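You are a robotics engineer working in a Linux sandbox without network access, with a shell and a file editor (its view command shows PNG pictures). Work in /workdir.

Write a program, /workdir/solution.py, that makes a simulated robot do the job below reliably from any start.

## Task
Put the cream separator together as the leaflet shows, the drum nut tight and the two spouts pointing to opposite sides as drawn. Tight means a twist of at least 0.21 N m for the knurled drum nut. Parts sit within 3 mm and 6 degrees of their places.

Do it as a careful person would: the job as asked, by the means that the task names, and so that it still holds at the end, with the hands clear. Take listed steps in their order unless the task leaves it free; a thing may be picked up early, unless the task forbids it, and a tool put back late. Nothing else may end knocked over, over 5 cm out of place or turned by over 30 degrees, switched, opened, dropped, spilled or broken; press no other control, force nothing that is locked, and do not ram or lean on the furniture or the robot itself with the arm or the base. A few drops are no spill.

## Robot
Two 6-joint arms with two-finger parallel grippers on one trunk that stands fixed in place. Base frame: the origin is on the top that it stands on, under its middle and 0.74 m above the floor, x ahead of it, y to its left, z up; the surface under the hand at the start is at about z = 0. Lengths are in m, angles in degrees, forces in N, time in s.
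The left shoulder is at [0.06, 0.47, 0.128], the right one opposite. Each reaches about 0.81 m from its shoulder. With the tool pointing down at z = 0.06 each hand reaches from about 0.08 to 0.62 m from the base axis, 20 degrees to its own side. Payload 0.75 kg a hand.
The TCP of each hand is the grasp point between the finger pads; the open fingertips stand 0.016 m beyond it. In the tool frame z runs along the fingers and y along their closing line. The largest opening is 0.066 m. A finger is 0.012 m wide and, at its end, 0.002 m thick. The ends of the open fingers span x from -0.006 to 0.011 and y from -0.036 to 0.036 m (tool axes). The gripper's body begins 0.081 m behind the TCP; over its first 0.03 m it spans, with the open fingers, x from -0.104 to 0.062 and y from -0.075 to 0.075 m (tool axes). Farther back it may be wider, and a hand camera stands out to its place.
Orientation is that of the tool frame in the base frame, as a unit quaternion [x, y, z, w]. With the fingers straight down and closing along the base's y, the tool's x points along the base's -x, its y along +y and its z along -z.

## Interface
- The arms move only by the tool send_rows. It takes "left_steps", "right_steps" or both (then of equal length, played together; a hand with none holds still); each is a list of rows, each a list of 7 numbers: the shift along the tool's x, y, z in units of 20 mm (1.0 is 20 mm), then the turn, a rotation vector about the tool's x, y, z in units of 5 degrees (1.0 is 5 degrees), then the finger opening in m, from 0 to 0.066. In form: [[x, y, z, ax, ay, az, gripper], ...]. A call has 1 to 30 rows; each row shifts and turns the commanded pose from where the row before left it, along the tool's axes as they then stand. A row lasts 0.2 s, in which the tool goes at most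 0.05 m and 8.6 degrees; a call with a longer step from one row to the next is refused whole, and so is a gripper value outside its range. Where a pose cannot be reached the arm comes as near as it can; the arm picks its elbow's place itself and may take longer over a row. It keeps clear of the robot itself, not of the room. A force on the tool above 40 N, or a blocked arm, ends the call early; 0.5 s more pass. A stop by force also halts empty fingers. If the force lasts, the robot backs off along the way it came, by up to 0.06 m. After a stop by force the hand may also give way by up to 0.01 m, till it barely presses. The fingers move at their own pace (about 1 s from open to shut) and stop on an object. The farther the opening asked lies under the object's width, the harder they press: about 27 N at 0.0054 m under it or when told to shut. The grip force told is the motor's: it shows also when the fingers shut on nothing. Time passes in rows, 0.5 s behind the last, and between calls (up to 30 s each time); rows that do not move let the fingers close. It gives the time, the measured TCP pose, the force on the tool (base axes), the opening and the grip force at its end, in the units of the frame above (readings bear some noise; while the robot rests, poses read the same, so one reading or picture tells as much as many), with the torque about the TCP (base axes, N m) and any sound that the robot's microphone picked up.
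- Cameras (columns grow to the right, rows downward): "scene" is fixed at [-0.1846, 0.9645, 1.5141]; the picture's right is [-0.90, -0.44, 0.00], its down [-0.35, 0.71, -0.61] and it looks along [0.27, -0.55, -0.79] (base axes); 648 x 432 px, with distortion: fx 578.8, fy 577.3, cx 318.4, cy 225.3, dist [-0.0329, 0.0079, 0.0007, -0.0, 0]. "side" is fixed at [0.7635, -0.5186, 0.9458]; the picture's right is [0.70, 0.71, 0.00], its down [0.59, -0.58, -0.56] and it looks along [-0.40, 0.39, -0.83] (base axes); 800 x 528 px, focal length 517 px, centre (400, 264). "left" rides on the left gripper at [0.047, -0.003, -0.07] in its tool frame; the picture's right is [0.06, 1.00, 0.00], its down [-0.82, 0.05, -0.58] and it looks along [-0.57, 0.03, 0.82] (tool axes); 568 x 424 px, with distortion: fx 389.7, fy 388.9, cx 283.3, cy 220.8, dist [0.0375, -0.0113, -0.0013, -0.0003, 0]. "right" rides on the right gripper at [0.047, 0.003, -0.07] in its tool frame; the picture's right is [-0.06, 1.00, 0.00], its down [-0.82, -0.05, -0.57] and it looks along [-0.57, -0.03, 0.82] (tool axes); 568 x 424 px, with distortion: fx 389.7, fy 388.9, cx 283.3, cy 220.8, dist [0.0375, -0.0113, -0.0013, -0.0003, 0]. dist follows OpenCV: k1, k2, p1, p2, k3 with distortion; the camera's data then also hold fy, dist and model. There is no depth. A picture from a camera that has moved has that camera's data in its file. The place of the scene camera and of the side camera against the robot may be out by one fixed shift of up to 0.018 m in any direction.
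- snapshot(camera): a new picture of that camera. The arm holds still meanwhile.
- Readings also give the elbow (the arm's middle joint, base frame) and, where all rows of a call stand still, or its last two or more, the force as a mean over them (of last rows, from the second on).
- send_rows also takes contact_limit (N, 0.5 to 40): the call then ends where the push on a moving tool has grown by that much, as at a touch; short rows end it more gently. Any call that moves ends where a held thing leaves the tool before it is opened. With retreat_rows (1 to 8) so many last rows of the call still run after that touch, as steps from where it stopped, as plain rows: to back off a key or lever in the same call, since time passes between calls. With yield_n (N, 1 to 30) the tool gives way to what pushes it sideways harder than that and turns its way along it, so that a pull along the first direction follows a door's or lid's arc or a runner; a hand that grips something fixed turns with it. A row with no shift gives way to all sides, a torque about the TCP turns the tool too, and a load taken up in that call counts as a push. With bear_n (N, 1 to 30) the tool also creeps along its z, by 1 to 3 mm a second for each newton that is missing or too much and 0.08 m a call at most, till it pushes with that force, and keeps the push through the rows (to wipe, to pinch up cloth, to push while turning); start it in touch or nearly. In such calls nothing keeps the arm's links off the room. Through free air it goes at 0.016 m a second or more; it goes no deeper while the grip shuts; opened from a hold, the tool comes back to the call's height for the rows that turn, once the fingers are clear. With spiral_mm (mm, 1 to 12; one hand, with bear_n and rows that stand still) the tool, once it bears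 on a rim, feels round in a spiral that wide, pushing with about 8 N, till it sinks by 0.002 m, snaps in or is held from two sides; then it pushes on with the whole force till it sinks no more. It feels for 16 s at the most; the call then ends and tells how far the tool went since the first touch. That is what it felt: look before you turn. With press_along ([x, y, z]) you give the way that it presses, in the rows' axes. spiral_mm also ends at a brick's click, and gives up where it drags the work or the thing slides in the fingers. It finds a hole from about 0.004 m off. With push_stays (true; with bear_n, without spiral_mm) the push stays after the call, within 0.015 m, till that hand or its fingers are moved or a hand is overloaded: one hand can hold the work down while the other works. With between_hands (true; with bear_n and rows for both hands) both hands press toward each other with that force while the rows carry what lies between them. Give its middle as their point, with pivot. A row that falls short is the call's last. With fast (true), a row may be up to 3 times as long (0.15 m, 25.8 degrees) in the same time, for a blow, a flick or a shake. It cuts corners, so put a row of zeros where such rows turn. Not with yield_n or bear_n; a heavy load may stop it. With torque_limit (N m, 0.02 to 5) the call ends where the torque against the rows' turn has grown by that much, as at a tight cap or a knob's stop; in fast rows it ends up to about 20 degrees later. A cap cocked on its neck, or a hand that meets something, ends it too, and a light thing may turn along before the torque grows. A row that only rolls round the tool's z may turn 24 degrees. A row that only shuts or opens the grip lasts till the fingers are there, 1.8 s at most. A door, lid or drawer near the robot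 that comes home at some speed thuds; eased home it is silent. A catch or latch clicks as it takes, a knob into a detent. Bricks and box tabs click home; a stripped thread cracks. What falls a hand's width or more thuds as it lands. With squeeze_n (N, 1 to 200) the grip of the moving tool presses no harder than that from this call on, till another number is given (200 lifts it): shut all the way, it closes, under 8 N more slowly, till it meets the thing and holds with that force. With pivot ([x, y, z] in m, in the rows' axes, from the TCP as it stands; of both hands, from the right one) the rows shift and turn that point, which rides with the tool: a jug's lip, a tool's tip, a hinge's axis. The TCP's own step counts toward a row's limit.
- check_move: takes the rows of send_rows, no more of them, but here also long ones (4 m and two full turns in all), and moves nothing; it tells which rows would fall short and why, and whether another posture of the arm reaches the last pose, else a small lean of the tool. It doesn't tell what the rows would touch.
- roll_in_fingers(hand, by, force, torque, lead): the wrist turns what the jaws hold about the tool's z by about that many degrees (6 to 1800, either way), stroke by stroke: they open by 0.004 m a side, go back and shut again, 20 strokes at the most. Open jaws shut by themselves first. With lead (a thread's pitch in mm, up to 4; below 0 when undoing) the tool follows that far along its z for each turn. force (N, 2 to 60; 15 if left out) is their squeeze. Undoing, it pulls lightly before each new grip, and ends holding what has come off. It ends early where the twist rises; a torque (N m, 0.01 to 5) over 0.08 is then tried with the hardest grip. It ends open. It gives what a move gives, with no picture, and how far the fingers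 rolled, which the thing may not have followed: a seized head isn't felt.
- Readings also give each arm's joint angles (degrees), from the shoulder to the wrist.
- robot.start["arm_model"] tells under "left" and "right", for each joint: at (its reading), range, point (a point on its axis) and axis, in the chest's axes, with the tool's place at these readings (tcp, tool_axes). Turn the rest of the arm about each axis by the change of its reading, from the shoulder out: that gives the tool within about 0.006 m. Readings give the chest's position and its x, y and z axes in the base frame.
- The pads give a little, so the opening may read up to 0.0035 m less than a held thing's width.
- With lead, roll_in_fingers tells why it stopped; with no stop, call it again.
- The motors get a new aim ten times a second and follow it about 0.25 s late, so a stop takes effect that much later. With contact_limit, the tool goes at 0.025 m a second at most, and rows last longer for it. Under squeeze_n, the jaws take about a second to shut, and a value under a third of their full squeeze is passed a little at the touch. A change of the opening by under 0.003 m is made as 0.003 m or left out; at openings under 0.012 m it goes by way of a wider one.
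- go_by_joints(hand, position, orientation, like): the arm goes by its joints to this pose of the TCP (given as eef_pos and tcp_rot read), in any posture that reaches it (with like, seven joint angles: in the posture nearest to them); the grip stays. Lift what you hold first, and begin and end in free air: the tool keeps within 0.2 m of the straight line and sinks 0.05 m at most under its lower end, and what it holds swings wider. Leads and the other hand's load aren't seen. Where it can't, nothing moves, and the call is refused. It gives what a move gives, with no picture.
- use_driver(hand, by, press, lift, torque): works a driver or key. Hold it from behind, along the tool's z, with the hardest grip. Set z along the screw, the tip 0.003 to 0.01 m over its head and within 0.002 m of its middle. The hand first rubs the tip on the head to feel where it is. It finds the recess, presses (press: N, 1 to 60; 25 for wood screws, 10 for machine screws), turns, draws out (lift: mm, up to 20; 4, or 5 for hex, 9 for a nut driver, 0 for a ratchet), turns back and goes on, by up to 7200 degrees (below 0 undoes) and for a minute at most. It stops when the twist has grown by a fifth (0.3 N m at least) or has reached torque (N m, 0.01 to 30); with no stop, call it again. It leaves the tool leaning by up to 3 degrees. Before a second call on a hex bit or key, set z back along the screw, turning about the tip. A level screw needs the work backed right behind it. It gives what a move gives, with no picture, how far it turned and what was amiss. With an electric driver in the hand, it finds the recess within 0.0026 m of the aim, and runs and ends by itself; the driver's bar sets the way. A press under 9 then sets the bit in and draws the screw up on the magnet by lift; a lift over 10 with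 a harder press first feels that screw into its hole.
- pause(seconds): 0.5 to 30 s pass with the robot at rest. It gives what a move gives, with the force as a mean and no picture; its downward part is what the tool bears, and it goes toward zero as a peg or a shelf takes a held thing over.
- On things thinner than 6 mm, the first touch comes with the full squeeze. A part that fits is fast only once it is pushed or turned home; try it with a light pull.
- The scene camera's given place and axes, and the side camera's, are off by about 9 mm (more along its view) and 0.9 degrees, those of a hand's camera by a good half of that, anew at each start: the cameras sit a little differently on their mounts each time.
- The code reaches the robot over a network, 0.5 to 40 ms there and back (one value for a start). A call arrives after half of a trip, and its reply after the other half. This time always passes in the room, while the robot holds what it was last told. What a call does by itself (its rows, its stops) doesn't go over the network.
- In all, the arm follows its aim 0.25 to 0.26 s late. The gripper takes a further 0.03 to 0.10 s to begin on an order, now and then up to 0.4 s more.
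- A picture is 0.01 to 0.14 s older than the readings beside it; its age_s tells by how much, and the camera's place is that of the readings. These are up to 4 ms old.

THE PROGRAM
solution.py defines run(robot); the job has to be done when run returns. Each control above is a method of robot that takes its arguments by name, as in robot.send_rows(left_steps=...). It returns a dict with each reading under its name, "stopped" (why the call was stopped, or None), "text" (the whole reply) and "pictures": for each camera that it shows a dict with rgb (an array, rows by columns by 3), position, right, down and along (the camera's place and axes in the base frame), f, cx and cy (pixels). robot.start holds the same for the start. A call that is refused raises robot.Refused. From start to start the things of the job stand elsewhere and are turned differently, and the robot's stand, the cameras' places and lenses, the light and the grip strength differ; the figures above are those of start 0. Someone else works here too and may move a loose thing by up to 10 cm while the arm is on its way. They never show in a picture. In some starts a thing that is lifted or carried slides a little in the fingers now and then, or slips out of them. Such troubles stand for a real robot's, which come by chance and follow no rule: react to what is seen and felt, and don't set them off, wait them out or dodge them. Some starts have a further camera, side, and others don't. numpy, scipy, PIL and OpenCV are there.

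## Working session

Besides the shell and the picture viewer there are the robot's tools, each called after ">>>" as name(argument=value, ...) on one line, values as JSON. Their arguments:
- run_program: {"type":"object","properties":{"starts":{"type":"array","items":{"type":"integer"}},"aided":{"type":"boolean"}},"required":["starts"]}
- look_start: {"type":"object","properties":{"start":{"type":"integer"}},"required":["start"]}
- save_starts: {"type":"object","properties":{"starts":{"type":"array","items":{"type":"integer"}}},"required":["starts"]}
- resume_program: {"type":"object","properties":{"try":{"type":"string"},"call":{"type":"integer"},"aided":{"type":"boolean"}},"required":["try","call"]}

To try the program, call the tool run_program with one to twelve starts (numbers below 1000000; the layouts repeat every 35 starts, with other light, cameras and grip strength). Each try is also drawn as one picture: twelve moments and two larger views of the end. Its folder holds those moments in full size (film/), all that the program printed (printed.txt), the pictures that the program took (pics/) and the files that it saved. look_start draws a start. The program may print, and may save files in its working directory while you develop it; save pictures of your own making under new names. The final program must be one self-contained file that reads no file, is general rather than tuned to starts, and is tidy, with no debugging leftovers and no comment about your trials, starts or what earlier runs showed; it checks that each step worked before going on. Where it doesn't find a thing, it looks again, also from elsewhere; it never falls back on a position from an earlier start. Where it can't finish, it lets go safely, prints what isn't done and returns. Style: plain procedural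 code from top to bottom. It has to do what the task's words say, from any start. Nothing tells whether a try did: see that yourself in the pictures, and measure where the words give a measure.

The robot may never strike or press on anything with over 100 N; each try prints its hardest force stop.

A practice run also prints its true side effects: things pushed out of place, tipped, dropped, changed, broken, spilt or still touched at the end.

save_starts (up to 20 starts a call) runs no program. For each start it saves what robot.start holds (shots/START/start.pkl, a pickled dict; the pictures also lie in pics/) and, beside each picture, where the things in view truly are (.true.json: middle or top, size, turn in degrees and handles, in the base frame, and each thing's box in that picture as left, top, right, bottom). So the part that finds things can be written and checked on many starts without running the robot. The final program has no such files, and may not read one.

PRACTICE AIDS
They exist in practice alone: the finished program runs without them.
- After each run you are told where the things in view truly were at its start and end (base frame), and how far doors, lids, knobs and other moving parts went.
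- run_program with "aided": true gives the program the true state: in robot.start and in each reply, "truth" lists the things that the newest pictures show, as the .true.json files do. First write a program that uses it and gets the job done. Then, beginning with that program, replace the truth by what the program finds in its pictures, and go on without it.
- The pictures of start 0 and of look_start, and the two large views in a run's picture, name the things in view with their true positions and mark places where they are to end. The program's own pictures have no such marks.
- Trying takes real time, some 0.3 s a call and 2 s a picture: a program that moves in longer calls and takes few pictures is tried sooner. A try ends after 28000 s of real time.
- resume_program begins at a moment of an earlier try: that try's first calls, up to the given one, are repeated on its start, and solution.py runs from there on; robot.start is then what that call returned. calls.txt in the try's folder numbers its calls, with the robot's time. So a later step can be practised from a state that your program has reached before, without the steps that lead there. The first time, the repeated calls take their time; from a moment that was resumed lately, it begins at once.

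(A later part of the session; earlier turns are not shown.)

```bash
cd /workdir && ls && wc -l src/*.py dev/*.py && cat src/70_handling.py
```

```text
__pycache__
dev
pics
runs
shots
solution.py
src
start0
   174 src/10_head.py
    81 src/20_shapes.py
   243 src/30_vision.py
    93 src/35_room.py
   207 src/40_motion.py
   134 src/50_model.py
   192 src/60_finding.py
   183 src/65_looking.py
   441 src/70_handling.py
    32 src/90_main.py
    23 dev/acc.py
    82 dev/cal0.py
     9 dev/crop.py
    24 dev/dyn0.py
    24 dev/dyn1.py
    20 dev/dyn2.py
    21 dev/e1.py
    35 dev/e2.py
    21 dev/e3.py
     8 dev/ed.py
    41 dev/exp1.py
    34 dev/exp2.py
    41 dev/exp3.py
    25 dev/exp4.py
    18 dev/exp5.py
    28 dev/exp6.py
    93 dev/fake.py
    60 dev/fing.py
   105 dev/geo.py
   119 dev/harness.py
    21 dev/kerr.py
    39 dev/kin.py
    14 dev/lay.py
    12 dev/leaf.py
    50 dev/logs.py
    15 dev/mont.py
    13 dev/plot.py
    38 dev/quant.py
    14 dev/rect.py
    26 dev/refine.py
    74 dev/shapes.py
    10 dev/t1.py
    25 dev/t2.py
    15 dev/t3.py
    11 dev/t4.py
    53 dev/t5.py
    34 dev/t6.py
    21 dev/t7.py
    52 dev/vis0.py
  3148 total


# ---------------------------------------------------------------------------------------------
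# Handling the parts

def part(name, mate, seat, entry, tips, width, opening, squeeze, wall=0.0, drop=0.0, yaw=None, stroke=0.0):
    """A step of the leaflet. The part is centred on its mate and ends at the height seat; entry
    above that it begins to be guided, and drop above that it is let go. The fingertips take it
    at the height tips of the part: across its middle, or by its wall at this radius. It ends
    turned by yaw against the base, and the hand has to be able to turn it by stroke there."""
    return Record(**locals())


STEPS = [
    part("bottom", "base", 67, 13, tips=50, width=14, opening=40, squeeze=200, stroke=90 * DEG),
    part("seal", "bottom", 88, 3.5, tips=2.5, width=3.7, opening=16, squeeze=8, wall=28.1, drop=4.8),
    part("distributor", "bottom", 91, 76, tips=44, width=20.2, opening=44, squeeze=20),
    *[part("disc", "distributor", 95.7 + 2.6 * k, 37 - 2.6 * k, tips=-5.5, width=51, opening=64, squeeze=14, drop=9.5)
      for k in range(8)],
    part("top disc", "distributor", 116.5, 16.5, tips=17, width=27.6, opening=46, squeeze=20),
    part("hood", "bottom", 92, 21, tips=56, width=36.2, opening=54, squeeze=25),
    part("nut", "hood", 154, 13, tips=6.5, width=32, opening=48, squeeze=14, drop=9, stroke=100 * DEG),
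    part("skim spout", "base", 65, 7, tips=57.5, width=7.6, opening=24, squeeze=200, wall=47.3, yaw=90 * DEG),
    part("cream spout", "skim spout", 125, 7, tips=43.5, width=7.6, opening=24, squeeze=200, wall=47.3,
         yaw=-90 * DEG),
    part("chamber", "cream spout", 171, 7, tips=22, width=4.2, opening=22, squeeze=200, wall=49),
    part("float", "chamber", 183, 8, tips=15, width=16, opening=34, squeeze=15),
    part("bowl", "chamber", 201, 8, tips=48, width=3.7, opening=24, squeeze=200, wall=84.1),
    part("tap", "bowl", 205, 24, tips=69, width=22, opening=44, squeeze=15),
]
TIGHT = 0.33                           # N m, with a margin for the friction in the wrist
PITCH = 2.0


def mate_of(w, step):
    return next(thing for thing in [w.base] + w.stack if thing.name == step.mate)


def seat_of(w, step, yaw, height=0.0):
    """The pose of a part at this height above its place."""
    return frame([*mate_of(w, step).pose[:2, 3], step.seat + height], turn(yaw * Z))


def hover_height(w, step):
    """How far above its place a part is clear of the machine."""
    reach = SHAPES[step.name].radius + 10
    top = max(thing.pose[2, 3] + z for thing in [w.base] + w.stack for r, z in thing.shape.profile if r < reach)
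    return max(top - step.seat, step.entry) + 22


def grip_on(step, yaw, tilt, side):
    """The tool's pose in the frame of the part. Tilted fingers meet a wall a little behind their
    tips. On the seal the hand leans outward, to clear the drum's stem."""
    axes = turn(-5 * DEG * side * (step.name == "seal") * X) @ pointing(0, tilt)
    tips = np.array([6 * np.sin(tilt) if step.wall else 0, side * step.wall, step.tips])
    return frame(rotation=turn(yaw * Z)) @ frame(tips - axes @ TIPS, axes)


def rise_of(step):
    """From how far above the fingers come down on a part."""
    return SHAPES[step.name].height - step.tips + 10


def strain(arm, poses):
    """A cost for how near these poses are to the arm's limits."""
    path = [joints_for(arm, pose) for pose in poses]
    if any(q is None or joint_room(arm, q) < 4 * DEG for q in path):
        return np.inf
    _, _, elbow, roll, bend, spin = np.array(path).T / DEG
    return np.max(np.maximum(52 - elbow, 0) ** 2 / 100 + np.maximum(28 - bend, 0) ** 2 / 100
                  + (roll / 70) ** 2 + (spin / 120) ** 2)


def crowding(w, arm, poses, openings, *but):
    """A cost for how near the hand comes to things at these poses and openings."""
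    cloud = np.vstack([hand_points(opening, False) for opening in openings])
    gap = room(w, arm, [joints_for(arm, pose) for pose in poses], cloud, *but).min()
    return (16 / gap) ** 2 if gap > 3 else np.inf


def choose_grip(w, step, thing):
    """The hand and the grip that suit both taking a part and putting it in its place."""
    options, hover = [], hover_height(w, step)
    fixed = None if step.yaw is None else step.yaw + yaw_of(w.base.pose)
    sides = (-1, 1) if step.wall else (0,)
    for arm in w.arms.values():
        bearing = bearing_of(arm, w.base.pose[:3, 3])
        for tilt, side in grid(np.arange(0, 50, 7) * DEG, sides):
            yaws = bearing + span(70, 10) * DEG
            places = [Record(yaw=yaw, poses=[seat_of(w, step, swing, height) @ grip_on(step, yaw, tilt, side)
                                             for swing in {-step.stroke / 2, 0, step.stroke / 2}
                                             for height in (step.drop, hover)]) for yaw in yaws]
            picks = []
            for yaw in (yaws - fixed if fixed is not None else span(180, 90 if thing.turned else 15) * DEG):
                grip = grip_on(step, yaw, tilt, side)
                picks.append(Record(yaw=yaw, grip=grip, poses=[raised(thing.pose @ grip, height)
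                                                               for height in (0, rise_of(step))]))
            for end in picks + places:
                end.strain, end.crowding = strain(arm, end.poses), None
            for pick, place in (zip(picks, places) if fixed is not None
                                else [(pick, place) for pick in picks for place in places]):
                cost = pick.strain + place.strain + (tilt / (24 * DEG)) ** 2 + 0.5 * (arm is not w.working)
                options.append(Record(cost=cost, arm=arm, tilt=tilt, pick=pick, place=place))
    best = Record(cost=np.inf)
    for option in sorted(options, key=lambda option: option.cost):
        if option.cost >= best.cost:
            break
        pick, place = option.pick, option.place
        if pick.crowding is None:
            own = gaps_to(thing, carry(pick.poses[0], hand_points(step.opening, False))).min()
            pick.crowding = np.inf if own < 1 else crowding(w, option.arm, pick.poses, (step.opening, step.width), thing)
        if place.crowding is None:
            place.crowding = crowding(w, option.arm, place.poses, [step.width + 6], thing)
        option.cost += pick.crowding + place.crowding
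        best = min(best, option, key=lambda option: option.cost)
    if best.cost == np.inf:
        return None
    return Record(arm=best.arm, tilt=best.tilt, grip=best.pick.grip, pick_yaw=best.pick.yaw + yaw_of(thing.pose),
                  place_yaw=best.place.yaw, seat_yaw=best.place.yaw - best.pick.yaw, cost=best.cost)


def next_thing(w, step):
    """A part for this step and how to handle it. Searches for one if none is known."""
    def known():
        return [thing for thing in present(w) if thing.name == step.name and thing.state == "standing"]

    if not known():
        lost = [thing.pose[:3, 3] for thing in w.things if thing.name == step.name and thing.state == "gone"]
        unseen = 0.02 + sum(np.exp(-(length((CELLS - place)[:, :2]) / 130) ** 2) for place in lost[-1:])
        search(w, known, unseen * np.ones(len(CELLS)), 30)
    for thing in sorted(known(), key=lambda thing: (thing.misses, -min(thing.hits, 1.5), thing.pose[0, 3])):
        plan = choose_grip(w, step, thing)
        if plan:
            return thing, plan
    raise Mishap(f"the {step.name} is out of reach" if known() else f"the {step.name} is not found")


def measure_anew(w, view, thing):
    """Studies a close view of a thing. Tells whether the thing is there."""
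    sighting = sighting_of(study(w, view, thing), thing)
    if sighting and sighting.trust < 0.3:
        former = make_thing(thing.name, thing.pose.copy(), "gone")
        for other in w.views[:-1]:
            if sighting_of(other, thing):
                sighting_of(other, thing).thing = former
        calibrate(w, 3)
    return sighting is not None


def grip_spread(arm, shift, spin):
    """The covariance of a hold that is unsure by a shift at the fingertips and a turn about them."""
    lever = np.eye(6)
    lever[:3, 3:] = np.cross(np.eye(3), arm.hold[:3, 3] - TIPS).T
    return lever @ spread(shift, spin) @ lever.T


def gripping(arm, step):
    """Whether the fingers have closed on something as wide as the part."""
    return max(step.width - 4.5, 1.0) < arm.width < step.width + 5


def pick_up(w, step):
    """Fetches a part for this step. Tells whether it is in the hand."""
    thing, plan = next_thing(w, step)
    arm, mate = take_turn(w, plan.arm), mate_of(w, step)
    if w.measured is not arm:
        measure_anew(w, look_closely(w, arm, mate, plan.place_yaw, plan.tilt), mate)
        w.measured = arm
    view = look_closely(w, arm, thing, plan.pick_yaw, plan.tilt)
    if not measure_anew(w, view, thing):
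        thing.state = "gone"
        study(w, view)
        return False
    arm.opening = step.opening
    travel(w, arm, run_up(arm, thing.pose @ plan.grip, TIPS, rise_of(step)))
    if not measure_anew(w, snapshot(w, arm), thing):
        thing.misses += 1
        return False
    pose = thing.pose @ plan.grip
    if glide(w, arm, pose, 5, contact_limit=16):
        raise Mishap(f"the fingers came down on the {step.name}")
    settle(w, arm, pose, TIPS, 1.0, 1.0, 3)
    hold = invert(tool_pose(arm)) @ thing.pose
    set_fingers(w, arm, 0, step.squeeze)
    if not gripping(arm, step):
        raise Mishap(f"the fingers did not get the {step.name}")
    if thing.shape.rest:
        w.fixtures.append(make_thing("seal stand" if step.name == "seal" else "peg", frame([*thing.pose[:2, 3], 0])))
    thing.state = "gone"
    arm.held, w.plan = make_thing(step.name, thing.pose.copy(), "held"), plan
    arm.hold = moved(hold, Y * (invert(plan.grip) - hold)[1, 3])
    arm.unsure = grip_spread(arm, 0.6, np.array([3 if step.wall else 1, 1.5, 1]) * DEG)
    w.things.append(arm.held)
    glide(w, arm, raised(pose, 28), 7)
    return True


def measure_hold(w, arm, step, view):
    """Refines how the part sits in the hand, from a view of either hand."""
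    thing, tool = arm.held, tool_pose(arm)
    form, expected = thing.shape, tool @ arm.hold
    fit = locate(view, form, expected, 3)
    if not convincing(view, form, fit, 0.85):
        sideways = span(8 if step.wall else 0, 4)
        swung = [tool @ turned_about(arm.hold, TIPS, swing) for swing in grid(sideways, span(24, 4), sideways) * DEG]
        rivals = [fit_pose(view, form, pose, (), LOOSE_FIT, (4, 4, 3, 2, 1.5, 1.5, 1, 1))
                  for pose in ranked_poses(view, form, swung, sight_shifts(view, expected, 5, 5))[:8]]
        fit = max(filter(None, [fit, *rivals]), key=lambda rival: rival.quality + 0.04 * (rival is fit), default=None)
    if not convincing(view, form, fit, 0.45):
        raise Mishap(f"the {step.name} is not seen in the hand")
    thing.pose, sighting = fit.pose, make_sighting(view, thing, fit)
    camera = invert(tool_pose(arm)) @ study(w, view, mate_of(w, step)).pose
    seen, axes = camera @ sighting.pose, np.kron(np.eye(2), camera[:3, :3])
    weight = axes @ sighting.weight @ axes.T
    gap = np.r_[(seen - arm.hold)[:3, 3], np.cross(arm.hold[:3, 2], seen[:3, 2])]
    for unsure in (arm.unsure + grip_spread(arm, 0.2, 0.3 * DEG), grip_spread(arm, 4.0, 10 * DEG)):
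        gain = np.linalg.solve(np.eye(6) + weight @ unsure, weight)
        if gap @ gain @ gap < 20:
            break
    change = unsure @ gain @ gap
    arm.hold, arm.unsure = moved(arm.hold, change[:3], change[3:]), unsure - unsure @ gain @ unsure
    thing.pose = tool_pose(arm) @ arm.hold
    return fit


def look_from_aside(w, arm, step):
    """Has the other hand look at the held part over its mate. That also shows how the drum
    bottom's square hub is turned."""
    other, thing = other_arm(w, arm), arm.held
    try:
        view = look_closely(w, other, thing, bearing_of(other, thing.pose[:3, 3]), 56 * DEG, 0.1,
                            0 if step.name == "bottom" else 70)
        measure_hold(w, arm, step, view)
        before = yaw_of(thing.pose)
        if step.name == "bottom" and find_yaw(w, thing, [view]):
            arm.hold = invert(tool_pose(arm)) @ thing.pose
            square = yaw_of(w.base.pose)
            turned = w.plan.seat_yaw + yaw_of(thing.pose) - before
            w.plan.seat_yaw = square + np.round((turned - square) / (90 * DEG)) * 90 * DEG
    finally:
        park(w, other)


def holding_at(w, arm, step, height):
    """The tool's pose that has the held part upright at this height above its place."""
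    return seat_of(w, step, w.plan.seat_yaw, height) @ invert(arm.hold)


def height_above(arm, step):
    """How far the held part is above its place."""
    return carry(tool_pose(arm), arm.hold[:3, 3])[2] - step.seat


def count_as_fallen(w, arm, step):
    """The seal hangs aslant in the fingers and is carried so. Takes for its hold the level pose
    that it will fall into about its lowest point."""
    lowest = carry(arm.hold, step.wall * unit(local(arm.hold, TIPS) * [1, 1, 0]))
    arm.hold = turned_about(arm.hold, lowest, np.cross(arm.hold[:3, 2], w.plan.grip[2, :3]))


def bring(w, arm, step, aside):
    """Brings the held part to just above where it begins to be guided."""
    hover = hover_height(w, step)
    for _ in range(3):
        travel(w, arm, holding_at(w, arm, step, hover))
        measure_hold(w, arm, step, snapshot(w, arm))
        if step.name == "seal" or lean_of(arm.held.pose) < 2 * DEG:
            break
    if step.name == "seal":
        count_as_fallen(w, arm, step)
    elif aside:
        look_from_aside(w, arm, step)
    over, entry = holding_at(w, arm, step, hover - 3), holding_at(w, arm, step, step.entry + 3)
    start = run_up(arm, entry, arm.hold[:3, 3], 9)
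    drive(w, arm, straight_path(arm, tool_pose(arm), over, 5) + straight_path(arm, over, start, 10)
          + straight_path(arm, start, entry, 3.5))
    settle(w, arm, entry, arm.hold[:3, 3], 0.5, 2.0)


def lower(w, arm, step, level, way):
    """Lowers the held part by so much, with the arm's aim going on from this height above its place."""
    path = straight_path(arm, holding_at(w, arm, step, level), holding_at(w, arm, step, level - way), 3.5 + way / 12)
    drive(w, arm, path, False, **({"contact_limit": 18} if way > 14 else {}))


def press_down(w, arm, rows, **options):
    """Lets the hand sink until it bears lightly on what is under it."""
    send_poses(w, arm, [arm.command] * rows, press_along=(-tool_pose(arm)[2, :3]).tolist(), **options)


def put_in(w, arm, step):
    """Lowers the part in short stages, so that it does not press hard where it catches, and feels
    for the way in where it does. Tells whether it gets down."""
    end, level = step.drop or -1.5, step.entry + 3
    for stop in [stop for stop in (*(step.entry - np.array([4.5, 11, 17.5])), 6) if stop > end + 2.5] + [end]:
        way, leeway = height_above(arm, step) - stop, 4.5 if stop == step.drop else 2.3
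        if way > 1.5:
            lower(w, arm, step, level, way)
            level -= way
        for options in (dict(rows=5, bear_n=2), dict(rows=2, bear_n=5, spiral_mm=3)):
            if height_above(arm, step) > max(stop, 0) + leeway:
                press_down(w, arm, **options)
                level = height_above(arm, step)
                place = tool_pose(arm) @ arm.hold
                arm.hold = invert(tool_pose(arm)) @ moved(place, (seat_of(w, step, 0) - place)[:3, 3] * [1, 1, 0])
        if height_above(arm, step) > max(stop, 0) + leeway:
            return False
    return True


def swing(w, arm, start, centre, angle, pace, sink=0.0):
    """Turns the tool from this pose about an upright axis, by pace a row, and lets it sink."""
    path = [joints_for(arm, raised(turned_about(start, centre, share * angle * Z), -share * sink))
            for share in eased(int(abs(angle) / pace + 2.2))]
    if any(q is None for q in path):
        raise Mishap("a turn is out of reach")
    drive(w, arm, path, False)


def screw_down(w, arm, step):
    """Turns the nut on, stroke by stroke, until it sits on the hood and is tight. The fingers
    slip on it before the twist can harm the thread."""
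    nut, grip, height = arm.held, invert(arm.hold), height_above(arm, step)
    centre, angle = seat_of(w, step, 0)[:3, 3], step.stroke / 2
    for _ in range(30):
        sink = PITCH * angle / (360 * DEG)
        swing(w, arm, seat_of(w, step, w.plan.seat_yaw + angle - step.stroke / 2, height - 0.5) @ grip,
              centre, -angle, 7 * DEG, sink)
        twist, angle, grip = arm.twist / np.cos(w.plan.tilt), step.stroke, w.plan.grip
        set_fingers(w, arm, step.opening)
        swing(w, arm, seat_of(w, step, w.plan.seat_yaw - angle / 2, height) @ grip, centre, angle, 8 * DEG)
        height = measure_height(w, arm, step, nut, height - sink)
        if height < 1.5 and abs(twist) > TIGHT:
            return
        set_fingers(w, arm, 0, step.squeeze)


def measure_height(w, arm, step, thing, height):
    """How far the part between the open fingers is above its place."""
    view, thing.pose = snapshot(w, arm), seat_of(w, step, w.plan.seat_yaw, height)
    study(w, view)
    fit = locate(view, thing.shape, thing.pose, 3)
    if not convincing(view, thing.shape, fit, 0.45):
        raise Mishap(f"the {step.name} is not seen")
    thing.pose = fit.pose
    return fit.pose[2, 3] - step.seat


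def let_go(w, arm, step):
    """Opens the fingers and lifts them off the part."""
    thing, pose = arm.held, tool_pose(arm)
    thing.pose = pose @ arm.hold
    set_fingers(w, arm, min(step.width + (6 if step.wall else 14), WIDE))
    arm.held = None
    glide(w, arm, raised(pose, rise_of(step)), 7)
    return thing


def look_at_seat(w, arm, step, thing):
    """Measures a part that was let go on the machine. Tells whether it is seen there."""
    thing.pose = seat_of(w, step, w.plan.seat_yaw)
    view = study(w, look_closely(w, arm, thing, w.plan.place_yaw, min(w.plan.tilt, 20 * DEG)))
    fit = locate(view, thing.shape, thing.pose, 3, present(w, thing))
    w.measured = arm
    if not convincing(view, thing.shape, fit, 0.45):
        return None
    thing.pose = fit.pose
    return make_sighting(view, thing, fit)


def push_to_middle(w, step, thing):
    """Pushes the seal off the step that it rides on, with the slanted back of a finger."""
    x, y = (thing.pose - seat_of(w, step, 0))[:2, 3]
    options = []
    for arm in w.arms.values():
        for tilt, side, askew in grid((35 * DEG, 42 * DEG, 49 * DEG), (-1, 1), span(30, 15) * DEG):
            axes, yaw = pointing(0, tilt), np.arctan2(y, x) - side * 90 * DEG + askew
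            poses = [seat_of(w, step, yaw) @ frame([0, side * radius, height] - axes @ (12.4, -side * 9.3, -2), axes)
                     for radius, height in ((42, 24), (42, 4), (27.5, 4))]
            cost = strain(arm, poses) + (askew / (12 * DEG)) ** 2
            if cost < np.inf:
                options.append((cost + crowding(w, arm, poses[:2], [0], thing), arm, poses))
    cost, arm, (over, beside, inside) = min(options, key=lambda option: option[0], default=(np.inf, None, [0] * 3))
    if cost == np.inf:
        raise Mishap("the seal is out of reach")
    set_fingers(w, take_turn(w, arm), 0, 10)
    travel(w, arm, over)
    glide(w, arm, beside, 6)
    glide(w, arm, inside, 3, False)
    glide(w, arm, beside, 6, False)
    glide(w, arm, over, 6)


def check_seat(w, step, thing):
    """Looks at a part that was let go. Tells whether it sits in its place."""
    for _ in range(4):
        sighting = look_at_seat(w, w.working, step, thing)
        miss = (thing.pose - seat_of(w, step, 0))[:3, 3]
        if step.name != "seal" or (length(miss[:2]) < 1.1 and lean_of(thing.pose) < 2.5 * DEG) or not sighting:
            break
        push_to_middle(w, step, thing)
    if not sighting or length(miss) > 3.5 or lean_of(thing.pose) > 6 * DEG:
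        return False
    thing.pose, thing.state = frame(thing.pose[:3, 3], turn(w.plan.seat_yaw * Z)), "seated"
    w.views[-1].sightings.append(sighting)
    calibrate(w)
    return True


def back_off(w, step):
    """After a mishap, lifts the working hand clear, with its part if it still has one."""
    arm = w.working
    if arm.held and not gripping(arm, step):
        arm.held.pose, arm.held.state, arm.held = tool_pose(arm) @ arm.hold, "gone", None
    if not arm.held and arm.opening == 0:
        set_fingers(w, arm, step.opening)
    if not arm.held:
        height = rise_of(step)
    elif length((tool_pose(arm) @ arm.hold - w.base.pose)[:2, 3]) < 20:
        height = hover_height(w, step) - height_above(arm, step)
    else:
        height = 10
    if height > 3 and joints_for(arm, raised(tool_pose(arm), height)) is not None:
        glide(w, arm, raised(tool_pose(arm), height), 6, False)


def do_step(w, step, first):
    """Fetches a part, puts it in its place and checks that it sits there."""
    if not (w.working.held or pick_up(w, step)):
        raise Mishap(f"the {step.name} is not where it was")
    arm = w.working
    bring(w, arm, step, step.name == "bottom" or not first)
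    if not put_in(w, arm, step):
        raise Mishap(f"the {step.name} does not go in")
    if step.name == "nut":
        screw_down(w, arm, step)
    thing = let_go(w, arm, step)
    if not check_seat(w, step, thing):
        raise Mishap(f"the {step.name} does not sit in its place")
    w.stack.append(thing)
    forget_pictures(w)
```

```bash
cd /workdir && cat src/10_head.py src/90_main.py dev/e3.py dev/build.sh
```

```text
"""Puts the cream separator together.

All parts are found and measured by fitting their outlines in the pictures of the hand cameras.
The same fits calibrate the arms. Lengths are in mm and angles in radians unless a name or a
comment says otherwise; a pose is a 4 x 4 matrix.
"""
from types import SimpleNamespace as Record

import cv2
import numpy as np
from scipy.spatial import cKDTree
from scipy.spatial.transform import Rotation

DEG = np.pi / 180
X, Y, Z = np.eye(3)
HANDS = ("left", "right")


class Mishap(Exception):
    """Something did not go as meant; the step in hand is begun again."""


# ---------------------------------------------------------------------------------------------
# Poses and kinematics

SHOULDER = {"left": np.array([60.0, 470.0, 128.0]), "right": np.array([60.0, -470.0, 128.0])}
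JOINT_SIGNS = {"left": np.array([-1, 1, 1, -1, 1, -1]), "right": np.ones(6)}
UPPER_ARM = np.array([60.0, 0.0, 300.0])
FOREARM = 300.0
WRIST_TO_TOOL = 199.7
JOINT_RANGE = np.array([[-170, -100, 16, -165, 12, -170], [170, 67, 172, 165, 123, 170]]) * DEG


def frame(position=(0, 0, 0), rotation=np.eye(3)):
    pose = np.eye(4)
    pose[:3, :3], pose[:3, 3] = rotation, position
    return pose


def turn(vector):
    """The rotation matrix of a rotation vector."""
    return cv2.Rodrigues(np.array(vector, float))[0]


def turn_between(start, end):
    """The rotation vector, in outer axes, that takes one pose's axes to another's."""
    return Rotation.from_matrix(end[:3, :3] @ start[:3, :3].T).as_rotvec()


def moved(pose, shift=(0, 0, 0), spin=(0, 0, 0)):
    """The pose shifted, and turned about its own origin, both in outer axes."""
    return frame(pose[:3, 3] + shift, turn(spin) @ pose[:3, :3])


def raised(pose, height):
    return moved(pose, height * Z)


def turned_about(pose, centre, spin):
    return frame(centre, turn(spin)) @ frame(-centre) @ pose


def carry(pose, points):
    return points @ pose[:3, :3].T + pose[:3, 3]


def local(pose, points):
    return (points - pose[:3, 3]) @ pose[:3, :3]


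def invert(pose):
    return np.linalg.inv(pose)


def length(vectors):
    return np.linalg.norm(vectors, axis=-1)


def unit(vectors):
    return vectors / np.maximum(length(vectors), 1e-12)[..., None]


def wrap(angle):
    return (angle + np.pi) % (2 * np.pi) - np.pi


def yaw_of(pose):
    return np.arctan2(pose[1, 0] - pose[0, 1], pose[0, 0] + pose[1, 1])


def lean_of(pose):
    return np.arccos(np.clip(pose[2, 2], -1, 1))


def pointing(yaw, tilt):
    """Tool axes with a level closing line and the fingers tilted from straight down toward yaw."""
    return turn(yaw * Z) @ turn((np.pi - tilt) * Y)


def grid(*axes):
    return np.stack(np.meshgrid(*axes, indexing="ij"), -1).reshape(-1, len(axes)).astype(float)


def span(half, step):
    count = int(round(half / step))
    return np.arange(-count, count + 1) * step


def chain(hand, q):
    """The tool's pose at these joint angles, each joint's axis, and a point on each axis."""
    waist = turn(q[0] * Z)
    upper = waist @ turn(q[1] * Y)
    fore = upper @ turn(q[2] * Y)
    rolled = fore @ turn(q[3] * Z)
    tool = rolled @ turn(q[4] * Y) @ turn(q[5] * Z)
    shoulder = SHOULDER[hand]
    elbow = shoulder + upper @ UPPER_ARM
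    wrist = elbow + FOREARM * fore[:, 2]
    axes = np.array([Z, waist[:, 1], waist[:, 1], fore[:, 2], rolled[:, 1], tool[:, 2]])
    points = np.array([shoulder, shoulder, elbow, wrist, wrist, wrist])
    return frame(wrist + WRIST_TO_TOOL * tool[:, 2], tool), axes, points


def unchain(hand, pose):
    """The joint angles for a tool pose, elbow up; None where the arm is too short."""
    wrist = pose[:3, 3] - WRIST_TO_TOOL * pose[:3, 2] - SHOULDER[hand]
    upper, crook = length(UPPER_ARM), np.arctan2(UPPER_ARM[0], UPPER_ARM[2])
    cosine = (wrist @ wrist - upper ** 2 - FOREARM ** 2) / (2 * upper * FOREARM)
    if abs(cosine) > 1:
        return None
    bend = np.arccos(cosine)
    waist = np.arctan2(wrist[1], wrist[0])
    rise = (np.arctan2(length(wrist[:2]), wrist[2])
            - np.arctan2(FOREARM * np.sin(bend), upper + FOREARM * cosine))
    rest = (turn(waist * Z) @ turn((rise + bend) * Y)).T @ pose[:3, :3]
    return np.array([waist, rise - crook, bend + crook, np.arctan2(rest[1, 2], rest[0, 2]),
                     np.arccos(np.clip(rest[2, 2], -1, 1)), np.arctan2(rest[2, 1], -rest[2, 0])])


def true_joints(arm):
    return arm.read + arm.offsets


def tool_pose(arm, q=None):
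    """Where the tool truly is, by the arm's calibration."""
    return arm.stand @ chain(arm.hand, true_joints(arm) if q is None else q)[0]


def joints_for(arm, pose):
    """The true joint angles that put the tool at this pose; None if they are out of range."""
    q = unchain(arm.hand, invert(arm.stand) @ pose)
    return q if q is not None and joint_room(arm, q) > 0 else None


def joint_room(arm, q):
    """How far the nearest joint is from the end of its range."""
    read = q - arm.offsets
    return min((read - JOINT_RANGE[0]).min(), (JOINT_RANGE[1] - read).min(), q[2] - 24 * DEG, read[2] - 22 * DEG)


def read_pose(reading, hand):
    return frame(1000 * np.array(reading[hand + "_eef_pos"]),
                 Rotation.from_quat(reading[hand + "_tcp_rot"]).as_matrix())


def read_joints(reading, hand):
    """The joint readings, made finer with the help of the pose reading."""
    q = np.array(reading[hand + "_joint angles"])[[0, 1, 3, 4, 5, 6]] * DEG * JOINT_SIGNS[hand]
    pose, axes, points = chain(hand, q)
    told = read_pose(reading, hand)
    rows = np.vstack([np.cross(axes, pose[:3, 3] - points).T, axes.T * 900, np.eye(6) * 1200])
    gaps = np.r_[told[:3, 3] - pose[:3, 3], turn_between(pose, told) * 900, np.zeros(6)]
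    return q + np.linalg.lstsq(rows * np.r_[[10] * 3, [1] * 9][:, None],
                               gaps * np.r_[[10] * 3, [1] * 9], rcond=None)[0]


# ---------------------------------------------------------------------------------------------
# The job

def wake(robot):
    fixtures = [make_thing("pole", frame())] + [make_thing("arm foot", frame(place * [1, 1, 0]))
                                                for place in SHOULDER.values()]
    w = Record(robot=robot, arms={hand: make_arm(hand) for hand in HANDS}, working=None, things=[], views=[],
               fixtures=fixtures, floor=100.0, base=None, stack=[], plan=None, measured=None)
    take_reading(w, robot.start)
    for hand, arm in w.arms.items():
        arm.command = read_pose(robot.start, hand)
        find_mount(arm, robot.start["pictures"][hand])
    return w


def run(robot):
    w = wake(robot)
    survey(w)
    for step in STEPS[len(w.stack):]:
        for attempt in range(6):
            try:
                do_step(w, step, w.working.held is None)
                break
            except Mishap as mishap:
                reason = str(mishap)
                back_off(w, step)
        else:
            print(f"Not done, from the {step.name} on: {reason}.")
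            return
    park(w, w.working)
_cs = check_seat
def check_seat(w, step, thing):
    if not _cs(w, step, thing):
        _note('NOT SEATED, going on'); thing.state = 'seated'; thing.pose = seat_of(w, step, w.plan.seat_yaw)
    return True
def experiment(robot):
    w = wake(robot)
    survey(w)
    for step in STEPS[len(w.stack):]:
        for attempt in range(3):
            try:
                do_step(w, step, w.working.held is None)
                break
            except Mishap as mishap:
                back_off(w, step)
                if 'not found' in str(mishap): break
        else:
            if w.working.held or step.name not in ('disc', 'float'): return
    park(w, w.working)
_search = search
def search(w, found, unseen, limit): _search(w, found, unseen, limit if not w.floor == 0 else 6)
#!/bin/bash
# usage: dev/build.sh "dict(stop='done1', resume='...')" [extra.py]
cd /workdir; (cat src/*.py; echo; echo "_CFG = ${1:-dict()}"; cat $2 dev/harness.py) > solution.py; python -m py_compile solution.py
```

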